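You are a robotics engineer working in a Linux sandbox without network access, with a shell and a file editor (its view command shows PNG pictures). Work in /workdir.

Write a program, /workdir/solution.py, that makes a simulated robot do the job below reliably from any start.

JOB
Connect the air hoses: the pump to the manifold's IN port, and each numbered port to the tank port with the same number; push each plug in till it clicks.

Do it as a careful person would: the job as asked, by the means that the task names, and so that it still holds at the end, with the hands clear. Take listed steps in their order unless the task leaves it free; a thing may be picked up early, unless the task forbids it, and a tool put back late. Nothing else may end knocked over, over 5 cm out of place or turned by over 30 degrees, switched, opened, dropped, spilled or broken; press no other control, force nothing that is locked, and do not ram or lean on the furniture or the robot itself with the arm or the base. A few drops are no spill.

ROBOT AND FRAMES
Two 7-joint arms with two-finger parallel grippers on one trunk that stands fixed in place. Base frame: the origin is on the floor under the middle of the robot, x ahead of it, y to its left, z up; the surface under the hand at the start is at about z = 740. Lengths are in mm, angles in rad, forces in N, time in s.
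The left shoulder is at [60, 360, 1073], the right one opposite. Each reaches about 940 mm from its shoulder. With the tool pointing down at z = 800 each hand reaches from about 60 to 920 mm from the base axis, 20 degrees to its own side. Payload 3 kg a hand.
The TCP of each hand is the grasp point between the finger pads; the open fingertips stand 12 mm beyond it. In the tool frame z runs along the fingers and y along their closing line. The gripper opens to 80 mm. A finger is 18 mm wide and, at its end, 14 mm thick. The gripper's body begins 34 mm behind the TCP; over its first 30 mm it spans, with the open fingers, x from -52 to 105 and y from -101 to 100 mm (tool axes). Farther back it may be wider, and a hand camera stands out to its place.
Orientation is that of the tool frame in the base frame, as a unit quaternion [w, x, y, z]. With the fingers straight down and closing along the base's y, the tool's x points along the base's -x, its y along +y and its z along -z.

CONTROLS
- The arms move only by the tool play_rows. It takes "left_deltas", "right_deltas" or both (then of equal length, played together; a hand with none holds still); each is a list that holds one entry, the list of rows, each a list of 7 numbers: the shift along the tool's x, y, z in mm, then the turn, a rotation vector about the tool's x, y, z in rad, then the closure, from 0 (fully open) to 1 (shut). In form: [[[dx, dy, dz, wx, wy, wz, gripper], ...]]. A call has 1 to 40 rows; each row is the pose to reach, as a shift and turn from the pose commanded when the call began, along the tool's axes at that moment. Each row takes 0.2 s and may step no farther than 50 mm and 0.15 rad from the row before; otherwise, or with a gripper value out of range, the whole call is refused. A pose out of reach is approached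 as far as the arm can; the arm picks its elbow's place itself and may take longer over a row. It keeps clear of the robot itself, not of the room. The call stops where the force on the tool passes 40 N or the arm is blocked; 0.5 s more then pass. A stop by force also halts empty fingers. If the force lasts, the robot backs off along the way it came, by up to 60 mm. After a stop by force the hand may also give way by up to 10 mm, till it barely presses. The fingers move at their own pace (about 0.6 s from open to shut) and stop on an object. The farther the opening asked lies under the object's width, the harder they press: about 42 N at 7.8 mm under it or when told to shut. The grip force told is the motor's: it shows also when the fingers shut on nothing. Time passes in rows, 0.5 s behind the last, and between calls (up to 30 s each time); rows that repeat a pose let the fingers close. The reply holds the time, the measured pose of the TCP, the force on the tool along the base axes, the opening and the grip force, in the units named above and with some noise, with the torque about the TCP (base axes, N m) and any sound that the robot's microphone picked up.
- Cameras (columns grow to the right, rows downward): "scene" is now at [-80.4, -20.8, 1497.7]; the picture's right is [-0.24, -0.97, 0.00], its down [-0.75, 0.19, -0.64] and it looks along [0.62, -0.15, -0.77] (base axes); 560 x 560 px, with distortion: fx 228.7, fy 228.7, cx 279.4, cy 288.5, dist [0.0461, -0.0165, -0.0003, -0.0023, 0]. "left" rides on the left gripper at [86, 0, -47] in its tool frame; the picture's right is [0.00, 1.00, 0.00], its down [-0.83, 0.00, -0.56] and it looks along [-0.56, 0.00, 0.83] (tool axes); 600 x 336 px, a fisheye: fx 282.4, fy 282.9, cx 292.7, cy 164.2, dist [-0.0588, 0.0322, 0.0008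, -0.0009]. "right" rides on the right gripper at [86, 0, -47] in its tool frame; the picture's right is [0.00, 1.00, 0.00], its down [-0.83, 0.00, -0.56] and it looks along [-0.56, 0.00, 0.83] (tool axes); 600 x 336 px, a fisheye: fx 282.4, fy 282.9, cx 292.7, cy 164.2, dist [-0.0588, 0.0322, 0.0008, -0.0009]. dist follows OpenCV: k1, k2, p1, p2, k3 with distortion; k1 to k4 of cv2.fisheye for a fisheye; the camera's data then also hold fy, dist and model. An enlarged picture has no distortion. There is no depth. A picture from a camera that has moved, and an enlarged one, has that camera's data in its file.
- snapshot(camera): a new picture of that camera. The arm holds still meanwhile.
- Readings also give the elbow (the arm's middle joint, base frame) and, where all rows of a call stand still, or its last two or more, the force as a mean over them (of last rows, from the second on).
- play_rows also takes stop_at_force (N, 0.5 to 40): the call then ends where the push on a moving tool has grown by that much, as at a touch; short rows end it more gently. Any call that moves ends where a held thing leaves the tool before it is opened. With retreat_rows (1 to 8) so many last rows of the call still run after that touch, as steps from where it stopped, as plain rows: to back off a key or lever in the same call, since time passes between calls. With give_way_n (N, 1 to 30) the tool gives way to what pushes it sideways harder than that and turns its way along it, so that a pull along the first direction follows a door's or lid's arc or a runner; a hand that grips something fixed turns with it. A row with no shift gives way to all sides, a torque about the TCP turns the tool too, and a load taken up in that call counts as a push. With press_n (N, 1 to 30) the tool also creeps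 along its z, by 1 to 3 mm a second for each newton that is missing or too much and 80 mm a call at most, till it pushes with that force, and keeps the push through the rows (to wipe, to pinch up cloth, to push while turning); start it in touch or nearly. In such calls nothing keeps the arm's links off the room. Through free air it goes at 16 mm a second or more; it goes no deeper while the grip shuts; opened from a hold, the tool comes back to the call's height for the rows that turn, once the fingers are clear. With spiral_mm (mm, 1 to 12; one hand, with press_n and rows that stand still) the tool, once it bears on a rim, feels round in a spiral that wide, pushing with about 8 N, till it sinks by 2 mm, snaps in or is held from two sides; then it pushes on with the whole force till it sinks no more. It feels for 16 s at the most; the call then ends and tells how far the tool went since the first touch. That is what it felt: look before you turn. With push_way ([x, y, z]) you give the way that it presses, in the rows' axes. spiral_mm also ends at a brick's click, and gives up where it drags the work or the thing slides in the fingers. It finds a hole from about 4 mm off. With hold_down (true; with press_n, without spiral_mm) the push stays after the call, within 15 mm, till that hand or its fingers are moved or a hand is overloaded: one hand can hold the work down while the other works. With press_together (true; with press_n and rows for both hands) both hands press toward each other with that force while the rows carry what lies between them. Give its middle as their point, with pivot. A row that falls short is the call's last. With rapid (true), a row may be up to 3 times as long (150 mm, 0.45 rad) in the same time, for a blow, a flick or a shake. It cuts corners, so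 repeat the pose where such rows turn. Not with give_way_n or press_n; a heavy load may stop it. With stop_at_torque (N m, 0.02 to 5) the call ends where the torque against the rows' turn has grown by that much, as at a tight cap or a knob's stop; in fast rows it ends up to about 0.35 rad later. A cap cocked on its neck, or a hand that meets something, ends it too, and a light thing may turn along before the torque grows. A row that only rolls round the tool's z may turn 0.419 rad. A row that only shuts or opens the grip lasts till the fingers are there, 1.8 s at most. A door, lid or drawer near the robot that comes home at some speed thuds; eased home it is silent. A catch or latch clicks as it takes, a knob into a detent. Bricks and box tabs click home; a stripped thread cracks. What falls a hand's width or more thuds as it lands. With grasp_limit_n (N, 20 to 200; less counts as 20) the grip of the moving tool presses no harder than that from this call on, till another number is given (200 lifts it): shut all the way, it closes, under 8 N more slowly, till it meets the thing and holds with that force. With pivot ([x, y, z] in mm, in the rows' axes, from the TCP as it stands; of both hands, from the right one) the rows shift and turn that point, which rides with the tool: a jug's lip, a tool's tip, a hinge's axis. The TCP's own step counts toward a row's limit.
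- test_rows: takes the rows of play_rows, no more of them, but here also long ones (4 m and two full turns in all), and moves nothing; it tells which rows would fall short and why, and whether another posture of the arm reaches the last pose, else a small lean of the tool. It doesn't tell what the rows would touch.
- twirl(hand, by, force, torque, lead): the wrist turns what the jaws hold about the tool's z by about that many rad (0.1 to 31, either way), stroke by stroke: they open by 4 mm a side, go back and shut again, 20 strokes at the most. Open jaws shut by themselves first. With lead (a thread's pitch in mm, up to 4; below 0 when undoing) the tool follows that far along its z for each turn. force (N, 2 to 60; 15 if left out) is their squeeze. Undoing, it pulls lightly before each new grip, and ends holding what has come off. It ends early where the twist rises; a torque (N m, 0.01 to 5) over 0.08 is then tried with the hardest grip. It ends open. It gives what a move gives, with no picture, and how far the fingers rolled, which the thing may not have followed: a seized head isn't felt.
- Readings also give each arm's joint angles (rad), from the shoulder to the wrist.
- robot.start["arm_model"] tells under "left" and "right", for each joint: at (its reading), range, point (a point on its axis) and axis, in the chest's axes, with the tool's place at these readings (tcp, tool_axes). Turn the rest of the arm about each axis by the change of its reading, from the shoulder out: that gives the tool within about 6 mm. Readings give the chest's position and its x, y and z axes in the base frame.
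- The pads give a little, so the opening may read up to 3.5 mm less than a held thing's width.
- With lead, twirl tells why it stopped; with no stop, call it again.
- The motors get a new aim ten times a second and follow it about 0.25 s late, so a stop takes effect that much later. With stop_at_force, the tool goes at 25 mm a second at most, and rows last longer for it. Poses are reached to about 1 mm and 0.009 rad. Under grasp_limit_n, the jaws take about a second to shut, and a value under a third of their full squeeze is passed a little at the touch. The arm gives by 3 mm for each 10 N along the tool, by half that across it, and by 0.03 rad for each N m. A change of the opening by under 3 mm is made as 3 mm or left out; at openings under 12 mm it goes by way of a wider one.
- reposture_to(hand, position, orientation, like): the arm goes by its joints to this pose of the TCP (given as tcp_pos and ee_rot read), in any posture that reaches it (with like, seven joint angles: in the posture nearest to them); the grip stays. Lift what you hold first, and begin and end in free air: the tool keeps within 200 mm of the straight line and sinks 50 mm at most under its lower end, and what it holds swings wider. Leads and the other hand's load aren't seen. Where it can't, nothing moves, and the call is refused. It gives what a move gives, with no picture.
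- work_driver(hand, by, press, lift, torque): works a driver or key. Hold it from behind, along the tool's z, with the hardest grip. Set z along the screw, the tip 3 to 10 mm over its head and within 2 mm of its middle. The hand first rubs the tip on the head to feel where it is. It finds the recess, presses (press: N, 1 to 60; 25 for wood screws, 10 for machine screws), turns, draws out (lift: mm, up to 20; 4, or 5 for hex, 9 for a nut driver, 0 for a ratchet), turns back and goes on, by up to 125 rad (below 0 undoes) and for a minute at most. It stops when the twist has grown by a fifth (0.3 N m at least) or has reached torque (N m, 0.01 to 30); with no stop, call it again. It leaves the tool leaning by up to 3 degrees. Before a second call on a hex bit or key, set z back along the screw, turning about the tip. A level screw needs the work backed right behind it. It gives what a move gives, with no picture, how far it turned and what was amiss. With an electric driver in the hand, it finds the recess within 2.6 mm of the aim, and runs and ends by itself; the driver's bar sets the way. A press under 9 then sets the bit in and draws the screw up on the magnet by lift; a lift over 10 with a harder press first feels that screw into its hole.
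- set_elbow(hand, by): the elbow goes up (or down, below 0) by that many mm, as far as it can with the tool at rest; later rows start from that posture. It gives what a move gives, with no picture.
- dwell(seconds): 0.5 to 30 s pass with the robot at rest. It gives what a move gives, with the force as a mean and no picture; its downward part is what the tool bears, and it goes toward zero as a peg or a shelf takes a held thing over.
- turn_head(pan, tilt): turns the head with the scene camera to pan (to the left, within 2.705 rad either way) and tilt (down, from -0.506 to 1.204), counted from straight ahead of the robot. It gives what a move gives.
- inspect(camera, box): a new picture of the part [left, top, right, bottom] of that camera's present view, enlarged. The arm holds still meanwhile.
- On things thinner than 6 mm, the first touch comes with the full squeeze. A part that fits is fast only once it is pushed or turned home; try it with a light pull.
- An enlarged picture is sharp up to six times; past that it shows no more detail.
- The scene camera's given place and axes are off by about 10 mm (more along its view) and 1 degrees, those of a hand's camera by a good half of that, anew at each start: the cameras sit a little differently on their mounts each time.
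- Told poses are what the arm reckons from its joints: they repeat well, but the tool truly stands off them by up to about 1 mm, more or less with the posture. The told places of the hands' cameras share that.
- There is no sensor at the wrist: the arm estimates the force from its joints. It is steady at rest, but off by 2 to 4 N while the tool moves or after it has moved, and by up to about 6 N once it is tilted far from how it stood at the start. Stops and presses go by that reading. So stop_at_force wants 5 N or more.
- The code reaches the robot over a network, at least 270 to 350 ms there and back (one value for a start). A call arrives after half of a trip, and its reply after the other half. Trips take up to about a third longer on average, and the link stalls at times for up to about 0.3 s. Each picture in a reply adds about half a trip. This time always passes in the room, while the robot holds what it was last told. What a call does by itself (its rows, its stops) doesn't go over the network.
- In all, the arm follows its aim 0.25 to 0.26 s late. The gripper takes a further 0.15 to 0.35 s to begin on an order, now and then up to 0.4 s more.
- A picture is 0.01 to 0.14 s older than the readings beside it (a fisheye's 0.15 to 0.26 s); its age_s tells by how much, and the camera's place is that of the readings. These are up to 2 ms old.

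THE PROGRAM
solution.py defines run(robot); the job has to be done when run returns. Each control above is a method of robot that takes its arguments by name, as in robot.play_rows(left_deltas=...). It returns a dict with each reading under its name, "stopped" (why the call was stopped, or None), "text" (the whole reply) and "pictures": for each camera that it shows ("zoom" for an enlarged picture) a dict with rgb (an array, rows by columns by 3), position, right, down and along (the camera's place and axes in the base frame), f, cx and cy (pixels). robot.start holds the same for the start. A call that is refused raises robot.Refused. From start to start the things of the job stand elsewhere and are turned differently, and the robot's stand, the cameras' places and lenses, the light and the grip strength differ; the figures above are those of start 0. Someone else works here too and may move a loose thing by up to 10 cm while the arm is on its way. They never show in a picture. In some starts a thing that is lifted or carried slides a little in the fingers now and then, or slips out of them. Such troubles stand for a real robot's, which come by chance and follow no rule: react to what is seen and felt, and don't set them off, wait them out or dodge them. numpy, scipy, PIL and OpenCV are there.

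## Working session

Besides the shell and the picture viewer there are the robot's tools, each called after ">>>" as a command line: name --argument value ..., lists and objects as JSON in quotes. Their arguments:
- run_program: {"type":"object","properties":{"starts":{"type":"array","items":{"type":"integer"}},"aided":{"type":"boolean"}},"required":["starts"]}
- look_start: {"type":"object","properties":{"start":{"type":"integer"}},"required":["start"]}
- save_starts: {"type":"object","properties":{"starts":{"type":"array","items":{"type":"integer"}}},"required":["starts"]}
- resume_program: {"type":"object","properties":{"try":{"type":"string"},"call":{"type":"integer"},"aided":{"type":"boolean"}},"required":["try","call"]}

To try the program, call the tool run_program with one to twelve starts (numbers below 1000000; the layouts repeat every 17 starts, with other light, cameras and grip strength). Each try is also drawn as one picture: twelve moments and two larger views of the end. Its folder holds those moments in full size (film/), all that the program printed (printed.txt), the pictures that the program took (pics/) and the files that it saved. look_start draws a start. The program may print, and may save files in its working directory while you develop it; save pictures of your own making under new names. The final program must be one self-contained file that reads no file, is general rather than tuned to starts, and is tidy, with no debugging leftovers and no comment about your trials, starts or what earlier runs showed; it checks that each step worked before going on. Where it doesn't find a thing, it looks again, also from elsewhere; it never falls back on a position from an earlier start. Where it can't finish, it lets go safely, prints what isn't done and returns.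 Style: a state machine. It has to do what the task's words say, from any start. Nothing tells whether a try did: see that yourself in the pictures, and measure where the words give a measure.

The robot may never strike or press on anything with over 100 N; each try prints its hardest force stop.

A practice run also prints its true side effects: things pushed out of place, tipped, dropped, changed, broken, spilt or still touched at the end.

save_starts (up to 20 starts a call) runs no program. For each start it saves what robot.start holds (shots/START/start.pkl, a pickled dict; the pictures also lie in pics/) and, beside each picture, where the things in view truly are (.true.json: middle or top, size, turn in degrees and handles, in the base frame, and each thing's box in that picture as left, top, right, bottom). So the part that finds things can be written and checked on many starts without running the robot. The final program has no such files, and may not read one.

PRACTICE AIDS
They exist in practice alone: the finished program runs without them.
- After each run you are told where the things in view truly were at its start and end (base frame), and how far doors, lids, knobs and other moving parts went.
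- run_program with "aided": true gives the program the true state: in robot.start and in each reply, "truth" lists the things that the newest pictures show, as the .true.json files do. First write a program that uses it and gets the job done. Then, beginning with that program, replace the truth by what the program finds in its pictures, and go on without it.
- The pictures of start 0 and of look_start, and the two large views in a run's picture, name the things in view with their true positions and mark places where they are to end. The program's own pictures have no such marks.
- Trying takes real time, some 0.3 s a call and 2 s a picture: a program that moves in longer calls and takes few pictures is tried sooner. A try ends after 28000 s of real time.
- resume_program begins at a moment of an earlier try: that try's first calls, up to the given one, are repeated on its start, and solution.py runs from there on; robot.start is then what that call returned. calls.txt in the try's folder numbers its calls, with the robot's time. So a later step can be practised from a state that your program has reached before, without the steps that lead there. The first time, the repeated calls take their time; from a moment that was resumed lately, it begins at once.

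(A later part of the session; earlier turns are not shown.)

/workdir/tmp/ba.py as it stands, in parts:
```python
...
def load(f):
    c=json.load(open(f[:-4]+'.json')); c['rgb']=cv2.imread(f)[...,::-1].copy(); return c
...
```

```bash
cd /workdir && cat src/b_rings.py src/c_plugs.py
```

```text
# ---------------------------------------------------------------- ports

PORT_HEIGHT = TABLE + 47.
RING_INNER, RING_OUTER = 7., 11.08


def circle(yaw, count):
    """Unit vectors round the axis heading(yaw)."""
    angle = np.linspace(0, 2 * np.pi, count, endpoint=False)[:, None]
    return np.cos(angle) * across(yaw) + np.sin(angle) * UP


def ring_score(view, centres, yaw):
    """How clearly a bright ring on a darker face stands at each of a grid of points."""
    bright = np.log(cv2.GaussianBlur(view.rgb.max(2).astype(np.float32), (0, 0), 0.6) + 25)
    contrast = []
    for way in circle(yaw, 12):
        inner, band, outer = (view.sample(centres + way * r, bright) for r in (5, 8.9, 13))
        contrast.append(band - np.maximum(inner, outer))
    return np.sort(contrast, 0)[1:6].mean(0) * view.shows(centres, 12)


def peaks(score, least, spacing):
    """Row and column of the local maxima, best first."""
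    top = cv2.dilate(score.astype(np.float32), np.ones((spacing, spacing), np.uint8))
    found = np.argwhere((score.astype(np.float32) >= top) & (score > least))
    return found[np.argsort(-score[tuple(found.T)])]


def edge_offsets(slope, offsets):
    """For each row of slopes, where the strongest edge lies."""
    weight = np.clip(slope - 0.5 * slope.max(1, keepdims=True), 0, None) + 1e-9
    return weight @ offsets / weight.sum(1)


def fit_ring(view, centre, yaw, free_yaw=False):
    """The ring's middle (its distance from its size), its yaw, and the share of it that fits."""
    image = cv2.GaussianBlur(view.rgb.astype(np.float32), (0, 0), 0.6)
    offsets = np.arange(-2, 2.01, 0.1)
    middle = (RING_INNER + RING_OUTER) / 2
    angle = np.linspace(0, 2 * np.pi, 60, endpoint=False)
    pixel = norm(centre - view.place) / view.focal[0]
    for _ in range(4):
        ways = circle(yaw, len(angle))[:, None]
        colour = np.median(view.sample(centre + ways * middle, image), (0, 1))
        radii = []
        for radius, sign in ((RING_INNER, -1), (RING_OUTER, 1)):
            strip = view.sample(centre + ways * (radius + sign * offsets)[:, None], image)
            step = colour - np.median(strip[:, -1], 0)
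            slope = -np.gradient(strip @ step / (step @ step + 1), axis=1)
            radii.append(radius + sign * edge_offsets(slope, offsets))
        pixels = view.project(centre + ways[:, 0] * np.mean(radii, 0)[:, None])

        def misfit(x):
            return norm(view.hit(pixels, x[:3], heading(x[3] if free_yaw else yaw)) - x[:3]) - middle

        tolerance = 0.1 + 0.3 * pixel
        fit = least_squares(lambda x: np.r_[misfit(x), 0.01 * (x[:3] - centre), x[3] - yaw], np.r_[centre, yaw],
                            loss='cauchy', f_scale=tolerance, x_scale=[1, 1, 1, 0.1], max_nfev=15)
        centre, yaw = fit.x[:3], fit.x[3]
    width = radii[1] - radii[0] - (RING_OUTER - RING_INNER)
    return centre, yaw, np.mean((abs(misfit(fit.x)) < tolerance) & (abs(width) < 0.5 + pixel))


def tint(view, centre, yaw):
    """The ring's colour, apart from its brightness."""
    colour = np.median(view.sample(centre + 8.9 * circle(yaw, 24)[None]), (0, 1)) + 10
    return colour / colour.sum()


def rings_on_face(view, centre, yaw, width, height=30):
    """The rings within a window of the upright plane through `centre`."""
    side, up = np.meshgrid(np.arange(-width, width, 1.), np.arange(-height, height, 1.))
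    grid = centre + side[..., None] * across(yaw) + up[..., None] * UP
    fits = [fit_ring(view, grid[i, j], yaw) for i, j in peaks(ring_score(view, grid, yaw), 0.15, 21)[:6]]
    return [(found, share) for found, _, share in fits if share > 0.55]


def sight_error(view, mend, point, seen, depth_weight):
    """How far a camera with this mend would see `point` from where it saw it (camera axes)."""
    local = Rotation.from_rotvec(mend[3:]).inv().apply((point - view.told_place) @ view.told_axes - mend[:3])
    way, error = seen / norm(seen), local - seen
    return error - (1 - depth_weight) * way * (error @ way)


# ---------------------------------------------------------------- plugs and hoses

# Along the plug from its middle toward the nose, and its radii.
TAIL, WAIST, SHOULDER, NOSE = -20., -14., 11., 20.
TAIL_RADIUS, BARREL, NOSE_RADIUS = 4.2, 6.5, 2.75
HOSE_RADIUS, HOSE_LENGTH = 3., 500.
MAT_THICKNESS = 5.


def paleness(view):
    return np.log(cv2.GaussianBlur(view.rgb[..., ::2].min(2).astype(np.float32), (0, 0), 0.6) + 20)


def greenness(view):
    """0 to 1: how much each pixel has the hoses' colour, whatever the light's cast."""
    level = np.log(cv2.GaussianBlur(view.rgb.astype(np.float32), (0, 0), 0.6) + 10)
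    over_red, over_blue = level[..., 1] - level[..., 0], level[..., 1] - level[..., 2]
    over_red, over_blue = over_red - np.median(over_red), over_blue - np.median(over_blue)
    return np.clip((np.minimum(over_red, 2 * over_blue) - 0.15) / 0.25, 0, 1)


def plug_outline(view, centre, yaw):
    """Points on a lying plug's outline as the view sees it, from its middle, and the outward normals."""
    way = heading(yaw)
    side = np.cross(way, centre - view.place)
    side /= norm(side)
    near = np.cross(way, side)
    along = np.r_[-18, -16, np.arange(-12, 10, 3), 14, 16, 18]
    radius = np.where(along > SHOULDER, NOSE_RADIUS, np.interp(along, [TAIL, WAIST], [TAIL_RADIUS, BARREL]))
    points = [along[:, None] * way + sign * radius[:, None] * side for sign in (1, -1)]
    normals = [np.tile(sign * side, (len(along), 1)) for sign in (1, -1)]
    for end, rim, spots in ((TAIL, TAIL_RADIUS, np.linspace(-2, 2, 6)), (SHOULDER, BARREL, (-5.2, -4.6, -4, 4, 4.6, 5.2))):
        spots = np.array(spots, float)[:, None]
        facing = (view.place - centre) @ way * end > 0
        bulge = np.sqrt(rim**2 - spots**2) * (-1 if facing and end > 0 else 1)
        points.append(end * way + spots * side + bulge * near)
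        normals.append(np.tile(np.sign(end) * way, (len(spots), 1)))
    return np.concatenate(points), np.concatenate(normals)


def fit_plug(view, pale, centre, yaw):
    """Lays a plug's outline on the picture's edges; returns its middle, its yaw and how well it fits."""
    pixel = norm(centre - view.place) / view.focal[0]
    span = np.arange(-3, 4)
    for step in (1.5, 0.5, 0.17):
        shifts = np.array([[x, y, 0.] for x in span for y in span]) * step
        tries = []
        for turn in yaw + span * step / 14:
            points, normals = plug_outline(view, centre, turn)
            points, reach = centre + shifts[:, None] + points, normals * max(step, pixel, 0.3)
            contrast = view.sample(points - reach, pale) - view.sample(points + reach, pale)
            score = np.tanh(contrast / 0.25).mean(1)
            tries.append((score.max(), turn, centre + shifts[np.argmax(score)]))
        score, yaw, centre = max(tries, key=lambda t: t[0])
    return centre, wrap(yaw), score


class Plug:
    """A plug that lies loose: its middle and the way its nose points."""

    def __init__(self, centre, yaw, fit=1.):
        self.centre, self.yaw, self.fit = centre, yaw, fit
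        self.tail = centre + TAIL * heading(yaw)


class TopView:
    """Pictures laid onto the work surface, one cell a millimetre."""

    def __init__(self, views, low, high, ground):
        self.views, self.low, self.ground = views, np.array(low, float), ground
        self.pales = [paleness(view) for view in views]
        x, y = np.meshgrid(np.arange(low[0], high[0]), np.arange(low[1], high[1]), indexing='ij')
        grid = np.stack([x, y, x], -1).astype(float)
        grid[..., 2] = ground(grid) + HOSE_RADIUS
        self.green, self.seen = np.zeros(x.shape, np.float32), np.zeros(x.shape, bool)
        for view in views:
            shown = view.shows(grid)
            self.green = np.maximum(self.green, view.sample(grid, greenness(view)) * shown)
            self.seen |= shown

    def at(self, points, layer=None):
        """The greenness (or another layer) under these points; 0 outside."""
        layer = self.green if layer is None else layer
        cells = np.round(np.asarray(points)[..., :2] - self.low).astype(int)
        inside = np.all((cells >= 0) & (cells < layer.shape), -1)
        return layer[cells[..., 0] * inside, cells[..., 1] * inside] * inside

    def hose_ends(self):
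        """Places where a hose runs out, with the way it heads there."""
        spots = np.argwhere(self.green[::2, ::2] > 0.5) * 2 + self.low
        soft = cv2.GaussianBlur(self.green, (0, 0), 1.2)
        yaws = np.linspace(-np.pi, np.pi, 36, endpoint=False)
        scores = []
        for yaw in yaws:
            way = heading(yaw)[:2]
            behind = np.mean([self.at(spots - way * s, soft) for s in (0, 4, 8, 12)], 0)
            ahead = np.mean([self.at(spots + way * s + across(yaw)[:2] * t, soft)
                             for s in (4, 7, 10) for t in (-3, 0, 3)], 0)
            scores.append(behind - 2 * ahead)
        best, ends = np.max(scores, 0), []
        for i in np.argsort(-best)[:np.sum(best > 0.45)]:
            if all(norm(spots[i] - spot) > 9 for spot, _ in ends):
                ends.append((spots[i], yaws[np.argmax([score[i] for score in scores])]))
        return ends

    def plugs(self, allowed=lambda spot: True):
        found = []
        for spot, yaw in [end for end in self.hose_ends() if allowed(end[0])][:40]:
            fits = []
            for turn in yaw + np.array([0, -0.45, 0.45]):
                centre = np.r_[spot, 0] + (1 - TAIL) * heading(turn)
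                centre[2] = self.ground(centre) + BARREL
                k = np.argmin([norm(view.project(centre) / view.rgb.shape[1::-1] - 0.5) for view in self.views])
                if self.views[k].shows(centre, 5):
                    fits.append(Plug(*fit_plug(self.views[k], self.pales[k], centre, turn)))
            found += sorted(fits, key=lambda plug: -plug.fit)[:1]
        plugs = []
        for plug in sorted(found, key=lambda plug: -plug.fit):
            if plug.fit > 0.2 and all(norm(plug.centre - other.centre) > 11 for other in plugs):
                plugs.append(plug)
        return plugs

    def trace(self, start, yaw, goals):
        """Follows a hose, straight through crossings; returns its course and the goal it ends at, if any."""
        ridge = cv2.GaussianBlur(self.green, (0, 0), 1.5)
        along = np.arange(2., 37, 2)
        kinks, bends = (a.reshape(-1, 1) for a in np.meshgrid(np.linspace(-0.3, 0.3, 9), np.linspace(-0.045, 0.045, 19)))
        weight = np.exp(-along / 25) / np.exp(-along / 25).sum()
        course = [np.array(start[:2], float)]
        while len(course) * 4 < HOSE_LENGTH + 120:
            way = yaw + kinks + bends * along
            fan = course[-1] + 2 * np.cumsum(np.stack([np.cos(way), np.sin(way)], -1), 1)
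            score = self.at(fan, ridge) @ weight - 0.8 * kinks[:, 0]**2 - 60 * bends[:, 0]**2
            best = np.argmax(score)
            for k, goal in enumerate(goals):
                if len(course) > 30 and norm(goal[:2] - fan[best, :4]).min() < 6:
                    return np.array(course + [goal[:2]]), k
            if score[best] < 0.15:
                break
            course.append(fan[best, 1])
            yaw = way[best, 1]
        return np.array(course), None
```

```bash
cd /workdir && cat tmp/e17.py; cat tmp/p3.py
```

```text
np.set_printoptions(precision=2,suppress=True,linewidth=200)
import pickle
def cube(c,r): return np.array(c)+r*np.array([[1,0,0],[-1,0,0],[0,1,0],[0,-1,0],[0,0,1],[0,0,-1]])
def run(robot):
    b=Body(robot); log={}
    def tiles(tag):
        out=[]
        px=b.camera('scene').project([[x,y,750] for x in (310,880) for y in (-660,260)])
        lo,hi=px.min(0),px.max(0); side=hi[1]-lo[1]
        for u in np.linspace(lo[0],hi[0]-side,3):
            out.append(robot.inspect(camera='scene',box=[int(u),int(lo[1]),int(u)+int(side),int(lo[1])+int(side)])['pictures']['zoom'])
        log[tag]=out
        t=robot.snapshot(camera='scene')['truth']; log[tag+'_truth']=t
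        return t
    def P(*a,**k):
        s=b.play(*a,**k); s and print(b.reply['t'],s,b.now['left'][:3],b.now['right'][:3],b.force['left'],b.force['right'],b.now['left'][6],b.now['right'][6],b.heard); return s
    P({'left':[pose((450,400,1050))],'right':[pose((600,-400,1050))]})
    r=robot.turn_head(pan=0.,tilt=0.85); pass
    b.lens['scene']=(r.get('pictures') or robot.snapshot(camera='scene')['pictures'])['scene']
    t=tiles('first')
    pl=np.array([x['centre'] for x in t if x['name']=='hose plug']).reshape(5,2,3); print(pl.tolist())
    a,c=pl[0]; yaw=np.arctan2(*(a-c)[1::-1])-np.pi/2; U,V=heading(yaw),across(yaw)
    M=(a+c)/2+U*50-V*97; M[2]=787
    log['cal']=[]
    for dyaw,tilt,roll,dist,off in [(0.8,0.3,0,240,0),(0.5,0.58,0.5,200,0),(0,0.45,0.6,220,0),(0,0.58,0,170,0),(0,0.0,0,230,0),(0,0.45,-0.6,220,0),(-0.5,0.58,-0.5,200,0),(-0.8,0.3,0,240,0)]:
        s=pose((0,0,0),yaw+dyaw,tilt,roll); T=axes(s); pc,Rc=b.mount['right']
        s[:3]=M-T@Rc[:,2]*dist-T@pc
        P({'right':[s]})
        log['cal'].append(b.look('right',[M+V*d for d in(-105,105)]+list(cube(M,40))).data)
    for path in ([pose((400,0,900),-2.3,0.58),pose((400,0,765),-2.3,0.58)],[pose((700,140,900),-1.57,0.58),pose((700,140,765),-1.57,0.58)],[pose((764,147,900),0,0.58),pose((764,147,797),0,0.58),pose((764,147,797),0,0.58,0.5)]):
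        st=b.steps({'right':path},200,0.6)[:,0]
        r=robot.test_rows(right_deltas=[b.rows('right',st)]); print({k:v for k,v in r.items() if k not in('truth',)})
    face=M@U
    lanes=[115,175,270,325,380]
    hi=lambda s:changed(s,z=850)
    for k in (4,3,2):
        paths={}
        for h,p in zip(HANDS,pl[k]):
            out=1 if h=='left' else -1
            y=yaw+(np.pi/2 if (h=='right' or k!=3) else -np.pi/2)
            s=pose(p+V*(-1.5*out),y,gap=26); s[2]=760
            paths[h]=s
        P({h:[hi(s),changed(s,z=785)] for h,s in paths.items()})
        P({h:[s,changed(s,gap=0)] for h,s in paths.items()},step=12)
        goal={h:changed(s,U*(face-lanes[k]-s[:3]@U),z=756.5,gap=0) for h,s in paths.items()}
        P({h:[changed(s,z=790,gap=0),changed(goal[h],z=790),changed(goal[h],z=765),goal[h],changed(goal[h],gap=26),changed(goal[h],z=800,gap=26)] for h,s in paths.items()},step=30)
    P({h:[changed(b.aim[h],z=900,yaw=yaw,tilt=0.48)] for h in HANDS})
    for k in (1,0):
        paths={}
        for h,p in zip(HANDS,pl[k]):
            out=1 if h=='left' else -1
            s=pose(p-V*out*100+U*17,yaw,0.48,gap=80); s[2]=761.5
            paths[h]=s
        P({h:[changed(s,z=800),changed(s,z=775)] for h,s in paths.items()})
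        P({h:[s] for h,s in paths.items()},step=5)
        goal={h:changed(s,U*(face-lanes[k]+9-s[:3]@U)) for h,s in paths.items()}
        P({h:[goal[h],changed(goal[h],U*4),changed(goal[h],U*4,z=800)] for h in HANDS},step=12)
    P({'left':[changed(b.aim['left'],(-60,0,100)),pose((450,400,1050))],'right':[changed(b.aim['right'],(-60,0,100)),pose((600,-400,1050))]})
    t=tiles('staged')
    pl=np.array([x['centre'] for x in t if x['name']=='hose plug']).reshape(5,2,3); print(pl.tolist())
    log['close']=[]
    for k,e in((0,1),(1,1),(3,1),(4,1)):
        s=pose((0,0,0),yaw-np.pi/2,-0.1,gap=30); T=axes(s); pc,Rc=b.mount['right']
        s[:3]=pl[k,e]+UP*150+V*35-T@pc
        P({'right':[s]})
        log['close'].append(b.look('right',cube(pl[k,e],55)).data)
    pickle.dump(log,open('log.pkl','wb'))
import pickle,glob,time
exec(open('src/a_base.py').read()+open('src/b_rings.py').read()+open('src/c_plugs.py').read())
np.set_printoptions(precision=1,suppress=True,linewidth=200)
cal=pickle.load(open('tmp/cal.pkl','rb')); ims=[]
for d in sorted(glob.glob('runs/017_*')):
    log=pickle.load(open(d+'/log.pkl','rb')); print(d)
    fx=cal[d][6]
    ground=lambda p:TABLE+5*(p[...,0]>fx-220)
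    for tag in('first','staged'):
        t=time.time()
        top=TopView([View(x) for x in log[tag]],(300,-700),(fx+10,260),ground); t1=time.time()-t
        pl=top.plugs(); t2=time.time()-t
        tr=[top.trace(p.tail,p.yaw+np.pi,[q.tail for q in pl]) for p in pl]
        print(tag,len(top.hose_ends()),np.array([p.fit for p in pl]).round(2).tolist(),[(k,len(c)*4) for c,k in tr],np.array([t1,t2,time.time()-t]))
        im=cv2.cvtColor((top.green*255).astype(np.uint8),cv2.COLOR_GRAY2BGR)
        for p,(c,k) in zip(pl,tr):
            f=lambda a:tuple(int(v) for v in (a[:2]-top.low)[::-1])
            cv2.line(im,f(p.tail),f(p.centre+20*heading(p.yaw)),(0,0,255),2)
            cv2.polylines(im,[np.array([f(a) for a in c])],False,(255,0,0),1)
        ims.append(im[::-1,::-1][:420])
    tr=np.array([x['centre'] for x in log['staged_truth'] if x['name']=='hose plug'])
    for data in log['close']:
        v=View(data,cal[d][:6]); c=v.hit([300,300],UP*750)
        top=TopView([v],c[:2]-70,c[:2]+70,ground)
        p=min(top.plugs(),key=lambda p:norm(p.centre-c)); print('   close',p.centre-tr[np.argmin(norm(tr-p.centre))],round(p.fit,2),end='')
    print()
cv2.imwrite('tmp/a.png',np.vstack([np.hstack(ims[i:i+2]) for i in range(0,8,2)]))
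```

View /workdir/start0/pics/000_scene.png

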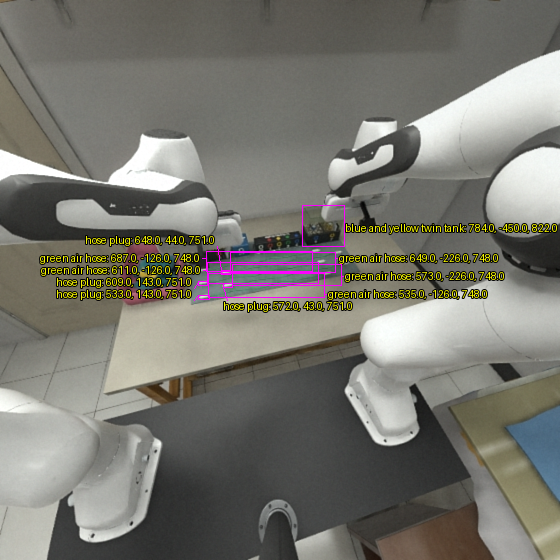

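```bash
cd /workdir && ls runs/017_start2 runs/017_start2/* | head -50; cat tmp/p2.py; cat tmp/e18.py; python3 -c "
import pickle
log=pickle.load(open('runs/017_start2/log.pkl','rb'))
for t in log['staged_truth']: print({k:v for k,v in t.items() if k!='box'})
"
```

```text
runs/017_start2/calls.txt
runs/017_start2/film.png
runs/017_start2/log.pkl
runs/017_start2/printed.txt
runs/017_start2/solution.py

runs/017_start2:
calls.txt
film
film.png
log.pkl
pics
printed.txt
solution.py

runs/017_start2/film:
00_0s.png
01_7s.png
02_12s.png
03_24s.png
04_34s.png
05_47s.png
06_54s.png
07_67s.png
08_73s.png
09_88s.png
10_90s.png
11_100s.png

runs/017_start2/pics:
000_left.json
000_left.png
000_right.json
000_right.png
000_scene.json
000_scene.png
003_scene.json
003_scene.png
004_zoom.json
004_zoom.png
005_zoom.json
005_zoom.png
006_zoom.json
006_zoom.png
007_scene.json
007_scene.png
009_zoom.json
009_zoom.png
011_zoom.json
011_zoom.png
import pickle,glob,time
exec(open('src/a_base.py').read()+open('src/b_rings.py').read())
np.set_printoptions(precision=2,suppress=True,linewidth=200)
res={}
for d in sorted(glob.glob('runs/017_*')):
    log=pickle.load(open(d+'/log.pkl','rb')); print(d)
    pl=np.array([x['centre'] for x in log['first_truth'] if x['name']=='hose plug']).reshape(5,2,3)
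    a,c=pl.mean(0); yaw=np.arctan2(*(a-c)[1::-1])-np.pi/2; U,V=heading(yaw),across(yaw)
    M=pl.mean((0,1))+U*(50+76)-V*57; M[2]=787
    obs=[];t=time.time()
    for k,data in enumerate(log['cal']):
        v=View(data)
        for c,q in rings_on_face(v,M,yaw,115):
            i=int(round((c-M)@V/44))+2
            obs.append((k,i,v,(c-v.place)@v.axes,q))
    def solve(obs,dw,free_scale=False):
        def f(x):
            pts=x[6:9]+np.arange(-2,3)[:,None]*across(x[9])*44
            return np.concatenate([sight_error(v,x[:6],pts[i],s*np.array([1,1,x[10] if free_scale else 1])*x[11],dw) for k,i,v,s,q in obs])
        return least_squares(f,np.r_[np.zeros(6),M,yaw,1,1],loss='soft_l1',f_scale=0.3)
    for name,sub,dw,fs in (('all',None,0.3,False),('all f',None,0.3,True),('sub',(0,2,3,4,7),0.3,True),('sub2',(2,3,4,5),0.3,True)):
        o=[o for o in obs if sub is None or o[0] in sub]
        s=solve(o,dw,fs); x=s.x
        print(' ',name,x[:3],np.degrees(x[3:6]),x[6:9]-M,np.degrees(x[9]-yaw).round(2),(x[10:]*100-100),'rms',np.sqrt(np.mean(s.fun**2)).round(3))
        if name=='all f':
            res[d]=x
            print('     ',*[s.fun.reshape(-1,3)[[a[0]==k for a in o]].mean(0) for k in range(8)])
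print([ (d['f'],d['cx'],d['cy'],d['age_s']) for d in log['cal']])
pickle.dump(res,open('tmp/cal.pkl','wb'))

np.set_printoptions(precision=2,suppress=True,linewidth=200)
import pickle
def cube(c,r): return np.array(c)+r*np.array([[1,0,0],[-1,0,0],[0,1,0],[0,-1,0],[0,0,1],[0,0,-1]])
def run(robot):
    b=Body(robot); log=[]
    b.play({'left':[pose((450,400,1050))],'right':[pose((600,-400,1050))]})
    t=robot.snapshot(camera='scene')['truth']
    pl=np.array([x['centre'] for x in t if x['name']=='hose plug']).reshape(5,2,3)
    a,c=pl.mean(0); yaw=np.arctan2(*(a-c)[1::-1])-np.pi/2; U,V=heading(yaw),across(yaw)
    M=pl.mean((0,1))+U*(50+76)-V*57; M[2]=787
    def at(dyaw,tilt,roll,dist):
        s=pose((0,0,0),yaw+dyaw,tilt,roll); T=axes(s); pc,Rc=b.mount['right']
        s[:3]=M-T@Rc[:,2]*dist-T@pc; return s
    for other in [(0,0.45,0.6,220),(0,0.45,-0.6,220),(0,0,0,230),(0.7,0.3,0,260)]:
        b.play({'right':[at(*other)]})
        b.play({'right':[at(0,0.58,0,170)]})
        for k in range(3):
            v=b.look('right',[M+V*d for d in(-60,60)])
            r=[c for c,q in rings_on_face(v,M,yaw,20)]
            print(other,k,v.told_place,v.told_axes[:,2]*100,r[0])
        print(b.now['right']-b.aim['right'],b.reply['right_joint angles'])
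{'name': 'green air hose', 'centre': [671.0, -129.0, 748.0], 'corners': [[671.0, 120.0, 752.0], [669.0, -378.0, 751.0], [669.0, -378.0, 751.0], [671.0, 120.0, 752.0]], 'top_z': 752.0}
{'name': 'hose plug', 'centre': [673.0, 139.0, 752.0], 'size': [13.0, 13.0, 40.0], 'yaw': -9.0, 'tilt': 90, 'foot_top_z': [745.0, 758.0]}
{'name': 'hose plug', 'centre': [670.0, -397.0, 751.0], 'size': [13.0, 13.0, 40.0], 'yaw': -166.0, 'tilt': 90, 'foot_top_z': [745.0, 758.0]}
{'name': 'green air hose', 'centre': [609.0, -230.0, 748.0], 'corners': [[610.0, 20.0, 752.0], [607.0, -479.0, 752.0], [607.0, -479.0, 752.0], [610.0, 20.0, 752.0]], 'top_z': 752.0}
{'name': 'hose plug', 'centre': [613.0, 39.0, 752.0], 'size': [13.0, 13.0, 40.0], 'yaw': -10.0, 'tilt': 90, 'foot_top_z': [745.0, 758.0]}
{'name': 'hose plug', 'centre': [608.0, -499.0, 752.0], 'size': [13.0, 13.0, 40.0], 'yaw': -16.0, 'tilt': 90, 'foot_top_z': [745.0, 758.0]}
{'name': 'green air hose', 'centre': [506.0, -130.0, 743.0], 'corners': [[507.0, 120.0, 747.0], [507.0, -380.0, 747.0], [507.0, -380.0, 747.0], [507.0, 120.0, 747.0]], 'top_z': 747.0}
{'name': 'hose plug', 'centre': [507.0, 139.0, 747.0], 'size': [13.0, 13.0, 40.0], 'yaw': -175.0, 'tilt': 90, 'foot_top_z': [740.0, 753.0]}
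{'name': 'hose plug', 'centre': [507.0, -399.0, 747.0], 'size': [13.0, 13.0, 40.0], 'yaw': -4.0, 'tilt': 90, 'foot_top_z': [740.0, 753.0]}
{'name': 'green air hose', 'centre': [452.0, -229.0, 743.0], 'corners': [[452.0, 21.0, 747.0], [452.0, -479.0, 747.0], [452.0, -479.0, 747.0], [452.0, 21.0, 747.0]], 'top_z': 747.0}
{'name': 'hose plug', 'centre': [452.0, 40.0, 746.0], 'size': [13.0, 13.0, 40.0], 'yaw': -179.0, 'tilt': 90, 'foot_top_z': [740.0, 753.0]}
{'name': 'hose plug', 'centre': [452.0, -498.0, 747.0], 'size': [13.0, 13.0, 40.0], 'yaw': -4.0, 'tilt': 90, 'foot_top_z': [740.0, 753.0]}
{'name': 'green air hose', 'centre': [397.0, -130.0, 743.0], 'corners': [[396.0, 120.0, 747.0], [398.0, -380.0, 746.0], [398.0, -380.0, 746.0], [396.0, 120.0, 747.0]], 'top_z': 747.0}
{'name': 'hose plug', 'centre': [396.0, 140.0, 746.0], 'size': [13.0, 13.0, 40.0], 'yaw': -179.0, 'tilt': 90, 'foot_top_z': [740.0, 753.0]}
{'name': 'hose plug', 'centre': [398.0, -399.0, 747.0], 'size': [13.0, 13.0, 40.0], 'yaw': -3.0, 'tilt': 90, 'foot_top_z': [740.0, 753.0]}
{'name': 'blue and yellow twin tank', 'centre': [822.0, -455.0, 822.0], 'size': [170.0, 90.0, 155.0], 'yaw': -90.0, 'tilt': 0, 'foot_top_z': [745.0, 900.0]}
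```

```bash
cd /workdir && python3 -c "
import pickle,cv2,numpy as np
log=pickle.load(open('runs/017_start2/log.pkl','rb'))
a=np.hstack([d['rgb'] for d in log['first']]); b=np.hstack([d['rgb'] for d in log['staged']])
print(a.shape)
cv2.imwrite('tmp/a.png',np.vstack([a,b])[...,::-1])
"; cat runs/017_start2/printed.txt | head -20; ls runs/014_start0 runs/015_start0; tail -n 60 runs/015_start0/solution.py
```

```text
(560, 1680, 3)
[[[727.0, 140.0, 751.0], [727.0, -399.0, 751.0]], [[689.0, 40.0, 751.0], [689.0, -499.0, 751.0]], [[651.0, 140.0, 751.0], [651.0, -399.0, 751.0]], [[613.0, 40.0, 751.0], [613.0, -499.0, 751.0]], [[575.0, 140.0, 751.0], [575.0, -399.0, 751.0]]]
{'stopped': None, 'text': 'right hand would fall short: row 3, 4 (row 3: joint 2, 7 at its end (1 is at the shoulder); short by 37.0 mm and 0.157 rad; another posture of the arm reaches the last pose)', 'right hand would fall short': 'row 3, 4 (row 3: joint 2, 7 at its end (1 is at the shoulder); short by 37.0 mm and 0.157 rad; another posture of the arm reaches the last pose)', 'pictures': {}}
{'stopped': None, 'text': 'right hand would fall short: row 2, 3 (row 2: the arm is stretched; short by 88.0 mm and 0.244 rad; no clear posture reaches the last pose from here)', 'right hand would fall short': 'row 2, 3 (row 2: the arm is stretched; short by 88.0 mm and 0.244 rad; no clear posture reaches the last pose from here)', 'pictures': {}}
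{'stopped': None, 'text': 'every row is in reach', 'every row is in reach': '', 'pictures': {}}
[[[673.0, 139.0, 752.0], [670.0, -397.0, 751.0]], [[613.0, 39.0, 752.0], [608.0, -499.0, 752.0]], [[507.0, 139.0, 747.0], [507.0, -399.0, 747.0]], [[452.0, 40.0, 746.0], [452.0, -498.0, 747.0]], [[396.0, 140.0, 746.0], [398.0, -399.0, 747.0]]]
runs/014_start0:
calls.txt
film
film.png
pics
printed.txt
solution.py

runs/015_start0:
calls.txt
film
film.png
pics
printed.txt
solution.py
    if c.get('model')=='fisheye':
        td=np.hypot(x,y)+1e-12; th=td.copy(); k=c['dist']
        for _ in range(10): th=td/(1+k[0]*th**2+k[1]*th**4+k[2]*th**6+k[3]*th**8)
        x,y,z=x/td*np.sin(th),y/td*np.sin(th),np.cos(th)
    d=x[...,None]*np.array(c['right'])+y[...,None]*np.array(c['down'])+z[...,None]*np.array(c['along'])
    return d/np.linalg.norm(d,axis=-1,keepdims=True)
def hit(c,u,n,d0):
    d=ray(c,u); o=np.array(c['position']); n=np.array(n,float); t=(d0-o@n)/(d@n); return o+d*t[...,None]
def brief(r,h='right'):
    extra=[l for l in r['text'].split('\n') if not l.startswith(('t:','left_','right_','chest','head','left joints','right joints'))]
    print(r[h+'_tcp_pos'],'F',r[h+'_wrist_force'],'M',r[h+'_moment'],[t['centre'] for t in r['truth'] if t['name']=='hose plug' and t['centre'][2]>760],[(t['centre'],t.get('yaw')) for t in r['truth'] if 'hose' not in t['name']],extra)
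from scipy.optimize import least_squares
from scipy.ndimage import map_coordinates
def find_rings(pic):
    rgb=cv2.GaussianBlur(pic['rgb'],(0,0),0.8); found=[]
    for chan in (rgb.max(2),rgb.min(2)):
        for th in range(40,220,15):
            cs,hier=cv2.findContours((chan>th).astype(np.uint8),cv2.RETR_CCOMP,cv2.CHAIN_APPROX_NONE)
            for i,c in enumerate(cs):
                j=hier[0][i][3]
                if j<0 or len(c)<14: continue
                o=cs[j]
                if not 0.22<cv2.contourArea(c)/max(1,cv2.contourArea(o))<0.55: continue
                ei,eo=cv2.fitEllipse(c),cv2.fitEllipse(o)
                a=cv2.contourArea(o)/(np.pi*eo[1][0]*eo[1][1]/4)
                if abs(a-1)>0.04 or np.hypot(*np.subtract(ei[0],eo[0]))>0.08*max(eo[1]) or min(eo[1])<0.3*max(eo[1]): continue
                found.append((eo[0][0],eo[0][1],max(eo[1])/2))
    out=[]
    for f in sorted(found,key=lambda f:-f[2]):
        if all(np.hypot(f[0]-g[0],f[1]-g[1])>g[2] for g in out): out.append(f)
    return out
def fit_ring(pic,C,n,R0=11.):
    n=np.array(n,float); a=np.cross([0,0,1.],n); a/=np.linalg.norm(a); b=np.cross(n,a)
    o=np.array(pic['position']); img=cv2.GaussianBlur(pic['rgb'].astype(np.float32),(0,0),0.7)
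    ang=np.linspace(0,2*np.pi,90,endpoint=False); D=np.cos(ang)[:,None]*a+np.sin(ang)[:,None]*b
    for w in (3,1.5,1.2):
        rr=np.arange(R0-w,R0+w,0.05)
        u=project(pic,C+D[:,None]*rr[None,:,None]).astype(np.float32)
        S=cv2.remap(img,u[...,0],u[...,1],cv2.INTER_LINEAR)
        dcol=np.median(S[:,0],0)-np.median(S[:,-1],0); s=S@dcol/(dcol@dcol)
        g=np.clip(-np.gradient(s,axis=1),0,None)**2
        r=(g*rr).sum(1)/(g.sum(1)+1e-12)
        f=lambda x:np.hypot(r*np.cos(ang)-x[0],r*np.sin(ang)-x[1])-x[2]
        x=least_squares(f,[0,0,R0],loss='cauchy',f_scale=0.1).x
        C=C+x[0]*a+x[1]*b; C=o+(C-o)*R0/x[2]
    return C,np.median(abs(f(x)))
def run(robot):
    b=Rb(robot); sc=robot.start['pictures']['scene']
    C=np.array(sc['position'])
    b.go('left',[600,330,1050],toolR(),quiet=True)
    robot.inspect(camera='left',box=[150,0,450,250])
    b.go('left',[500,100,880],toolR(0.9,0.3),quiet=True)
    robot.inspect(camera='left',box=[150,20,450,300])
    b.go('left',[250,520,1050],toolR(),quiet=True)
    b.go('right',[450,-250,1100],toolR(-2.4,0),quiet=True)
    b.zoom('scene',[450,-250,1160],40,sc)
    b.go('right',[350,-700,1050],toolR(),quiet=True)
    robot.snapshot(camera='scene')
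    b.zoom('scene',[600,100,750],75,sc)
    b.zoom('scene',[600,-350,750],65,sc)
```

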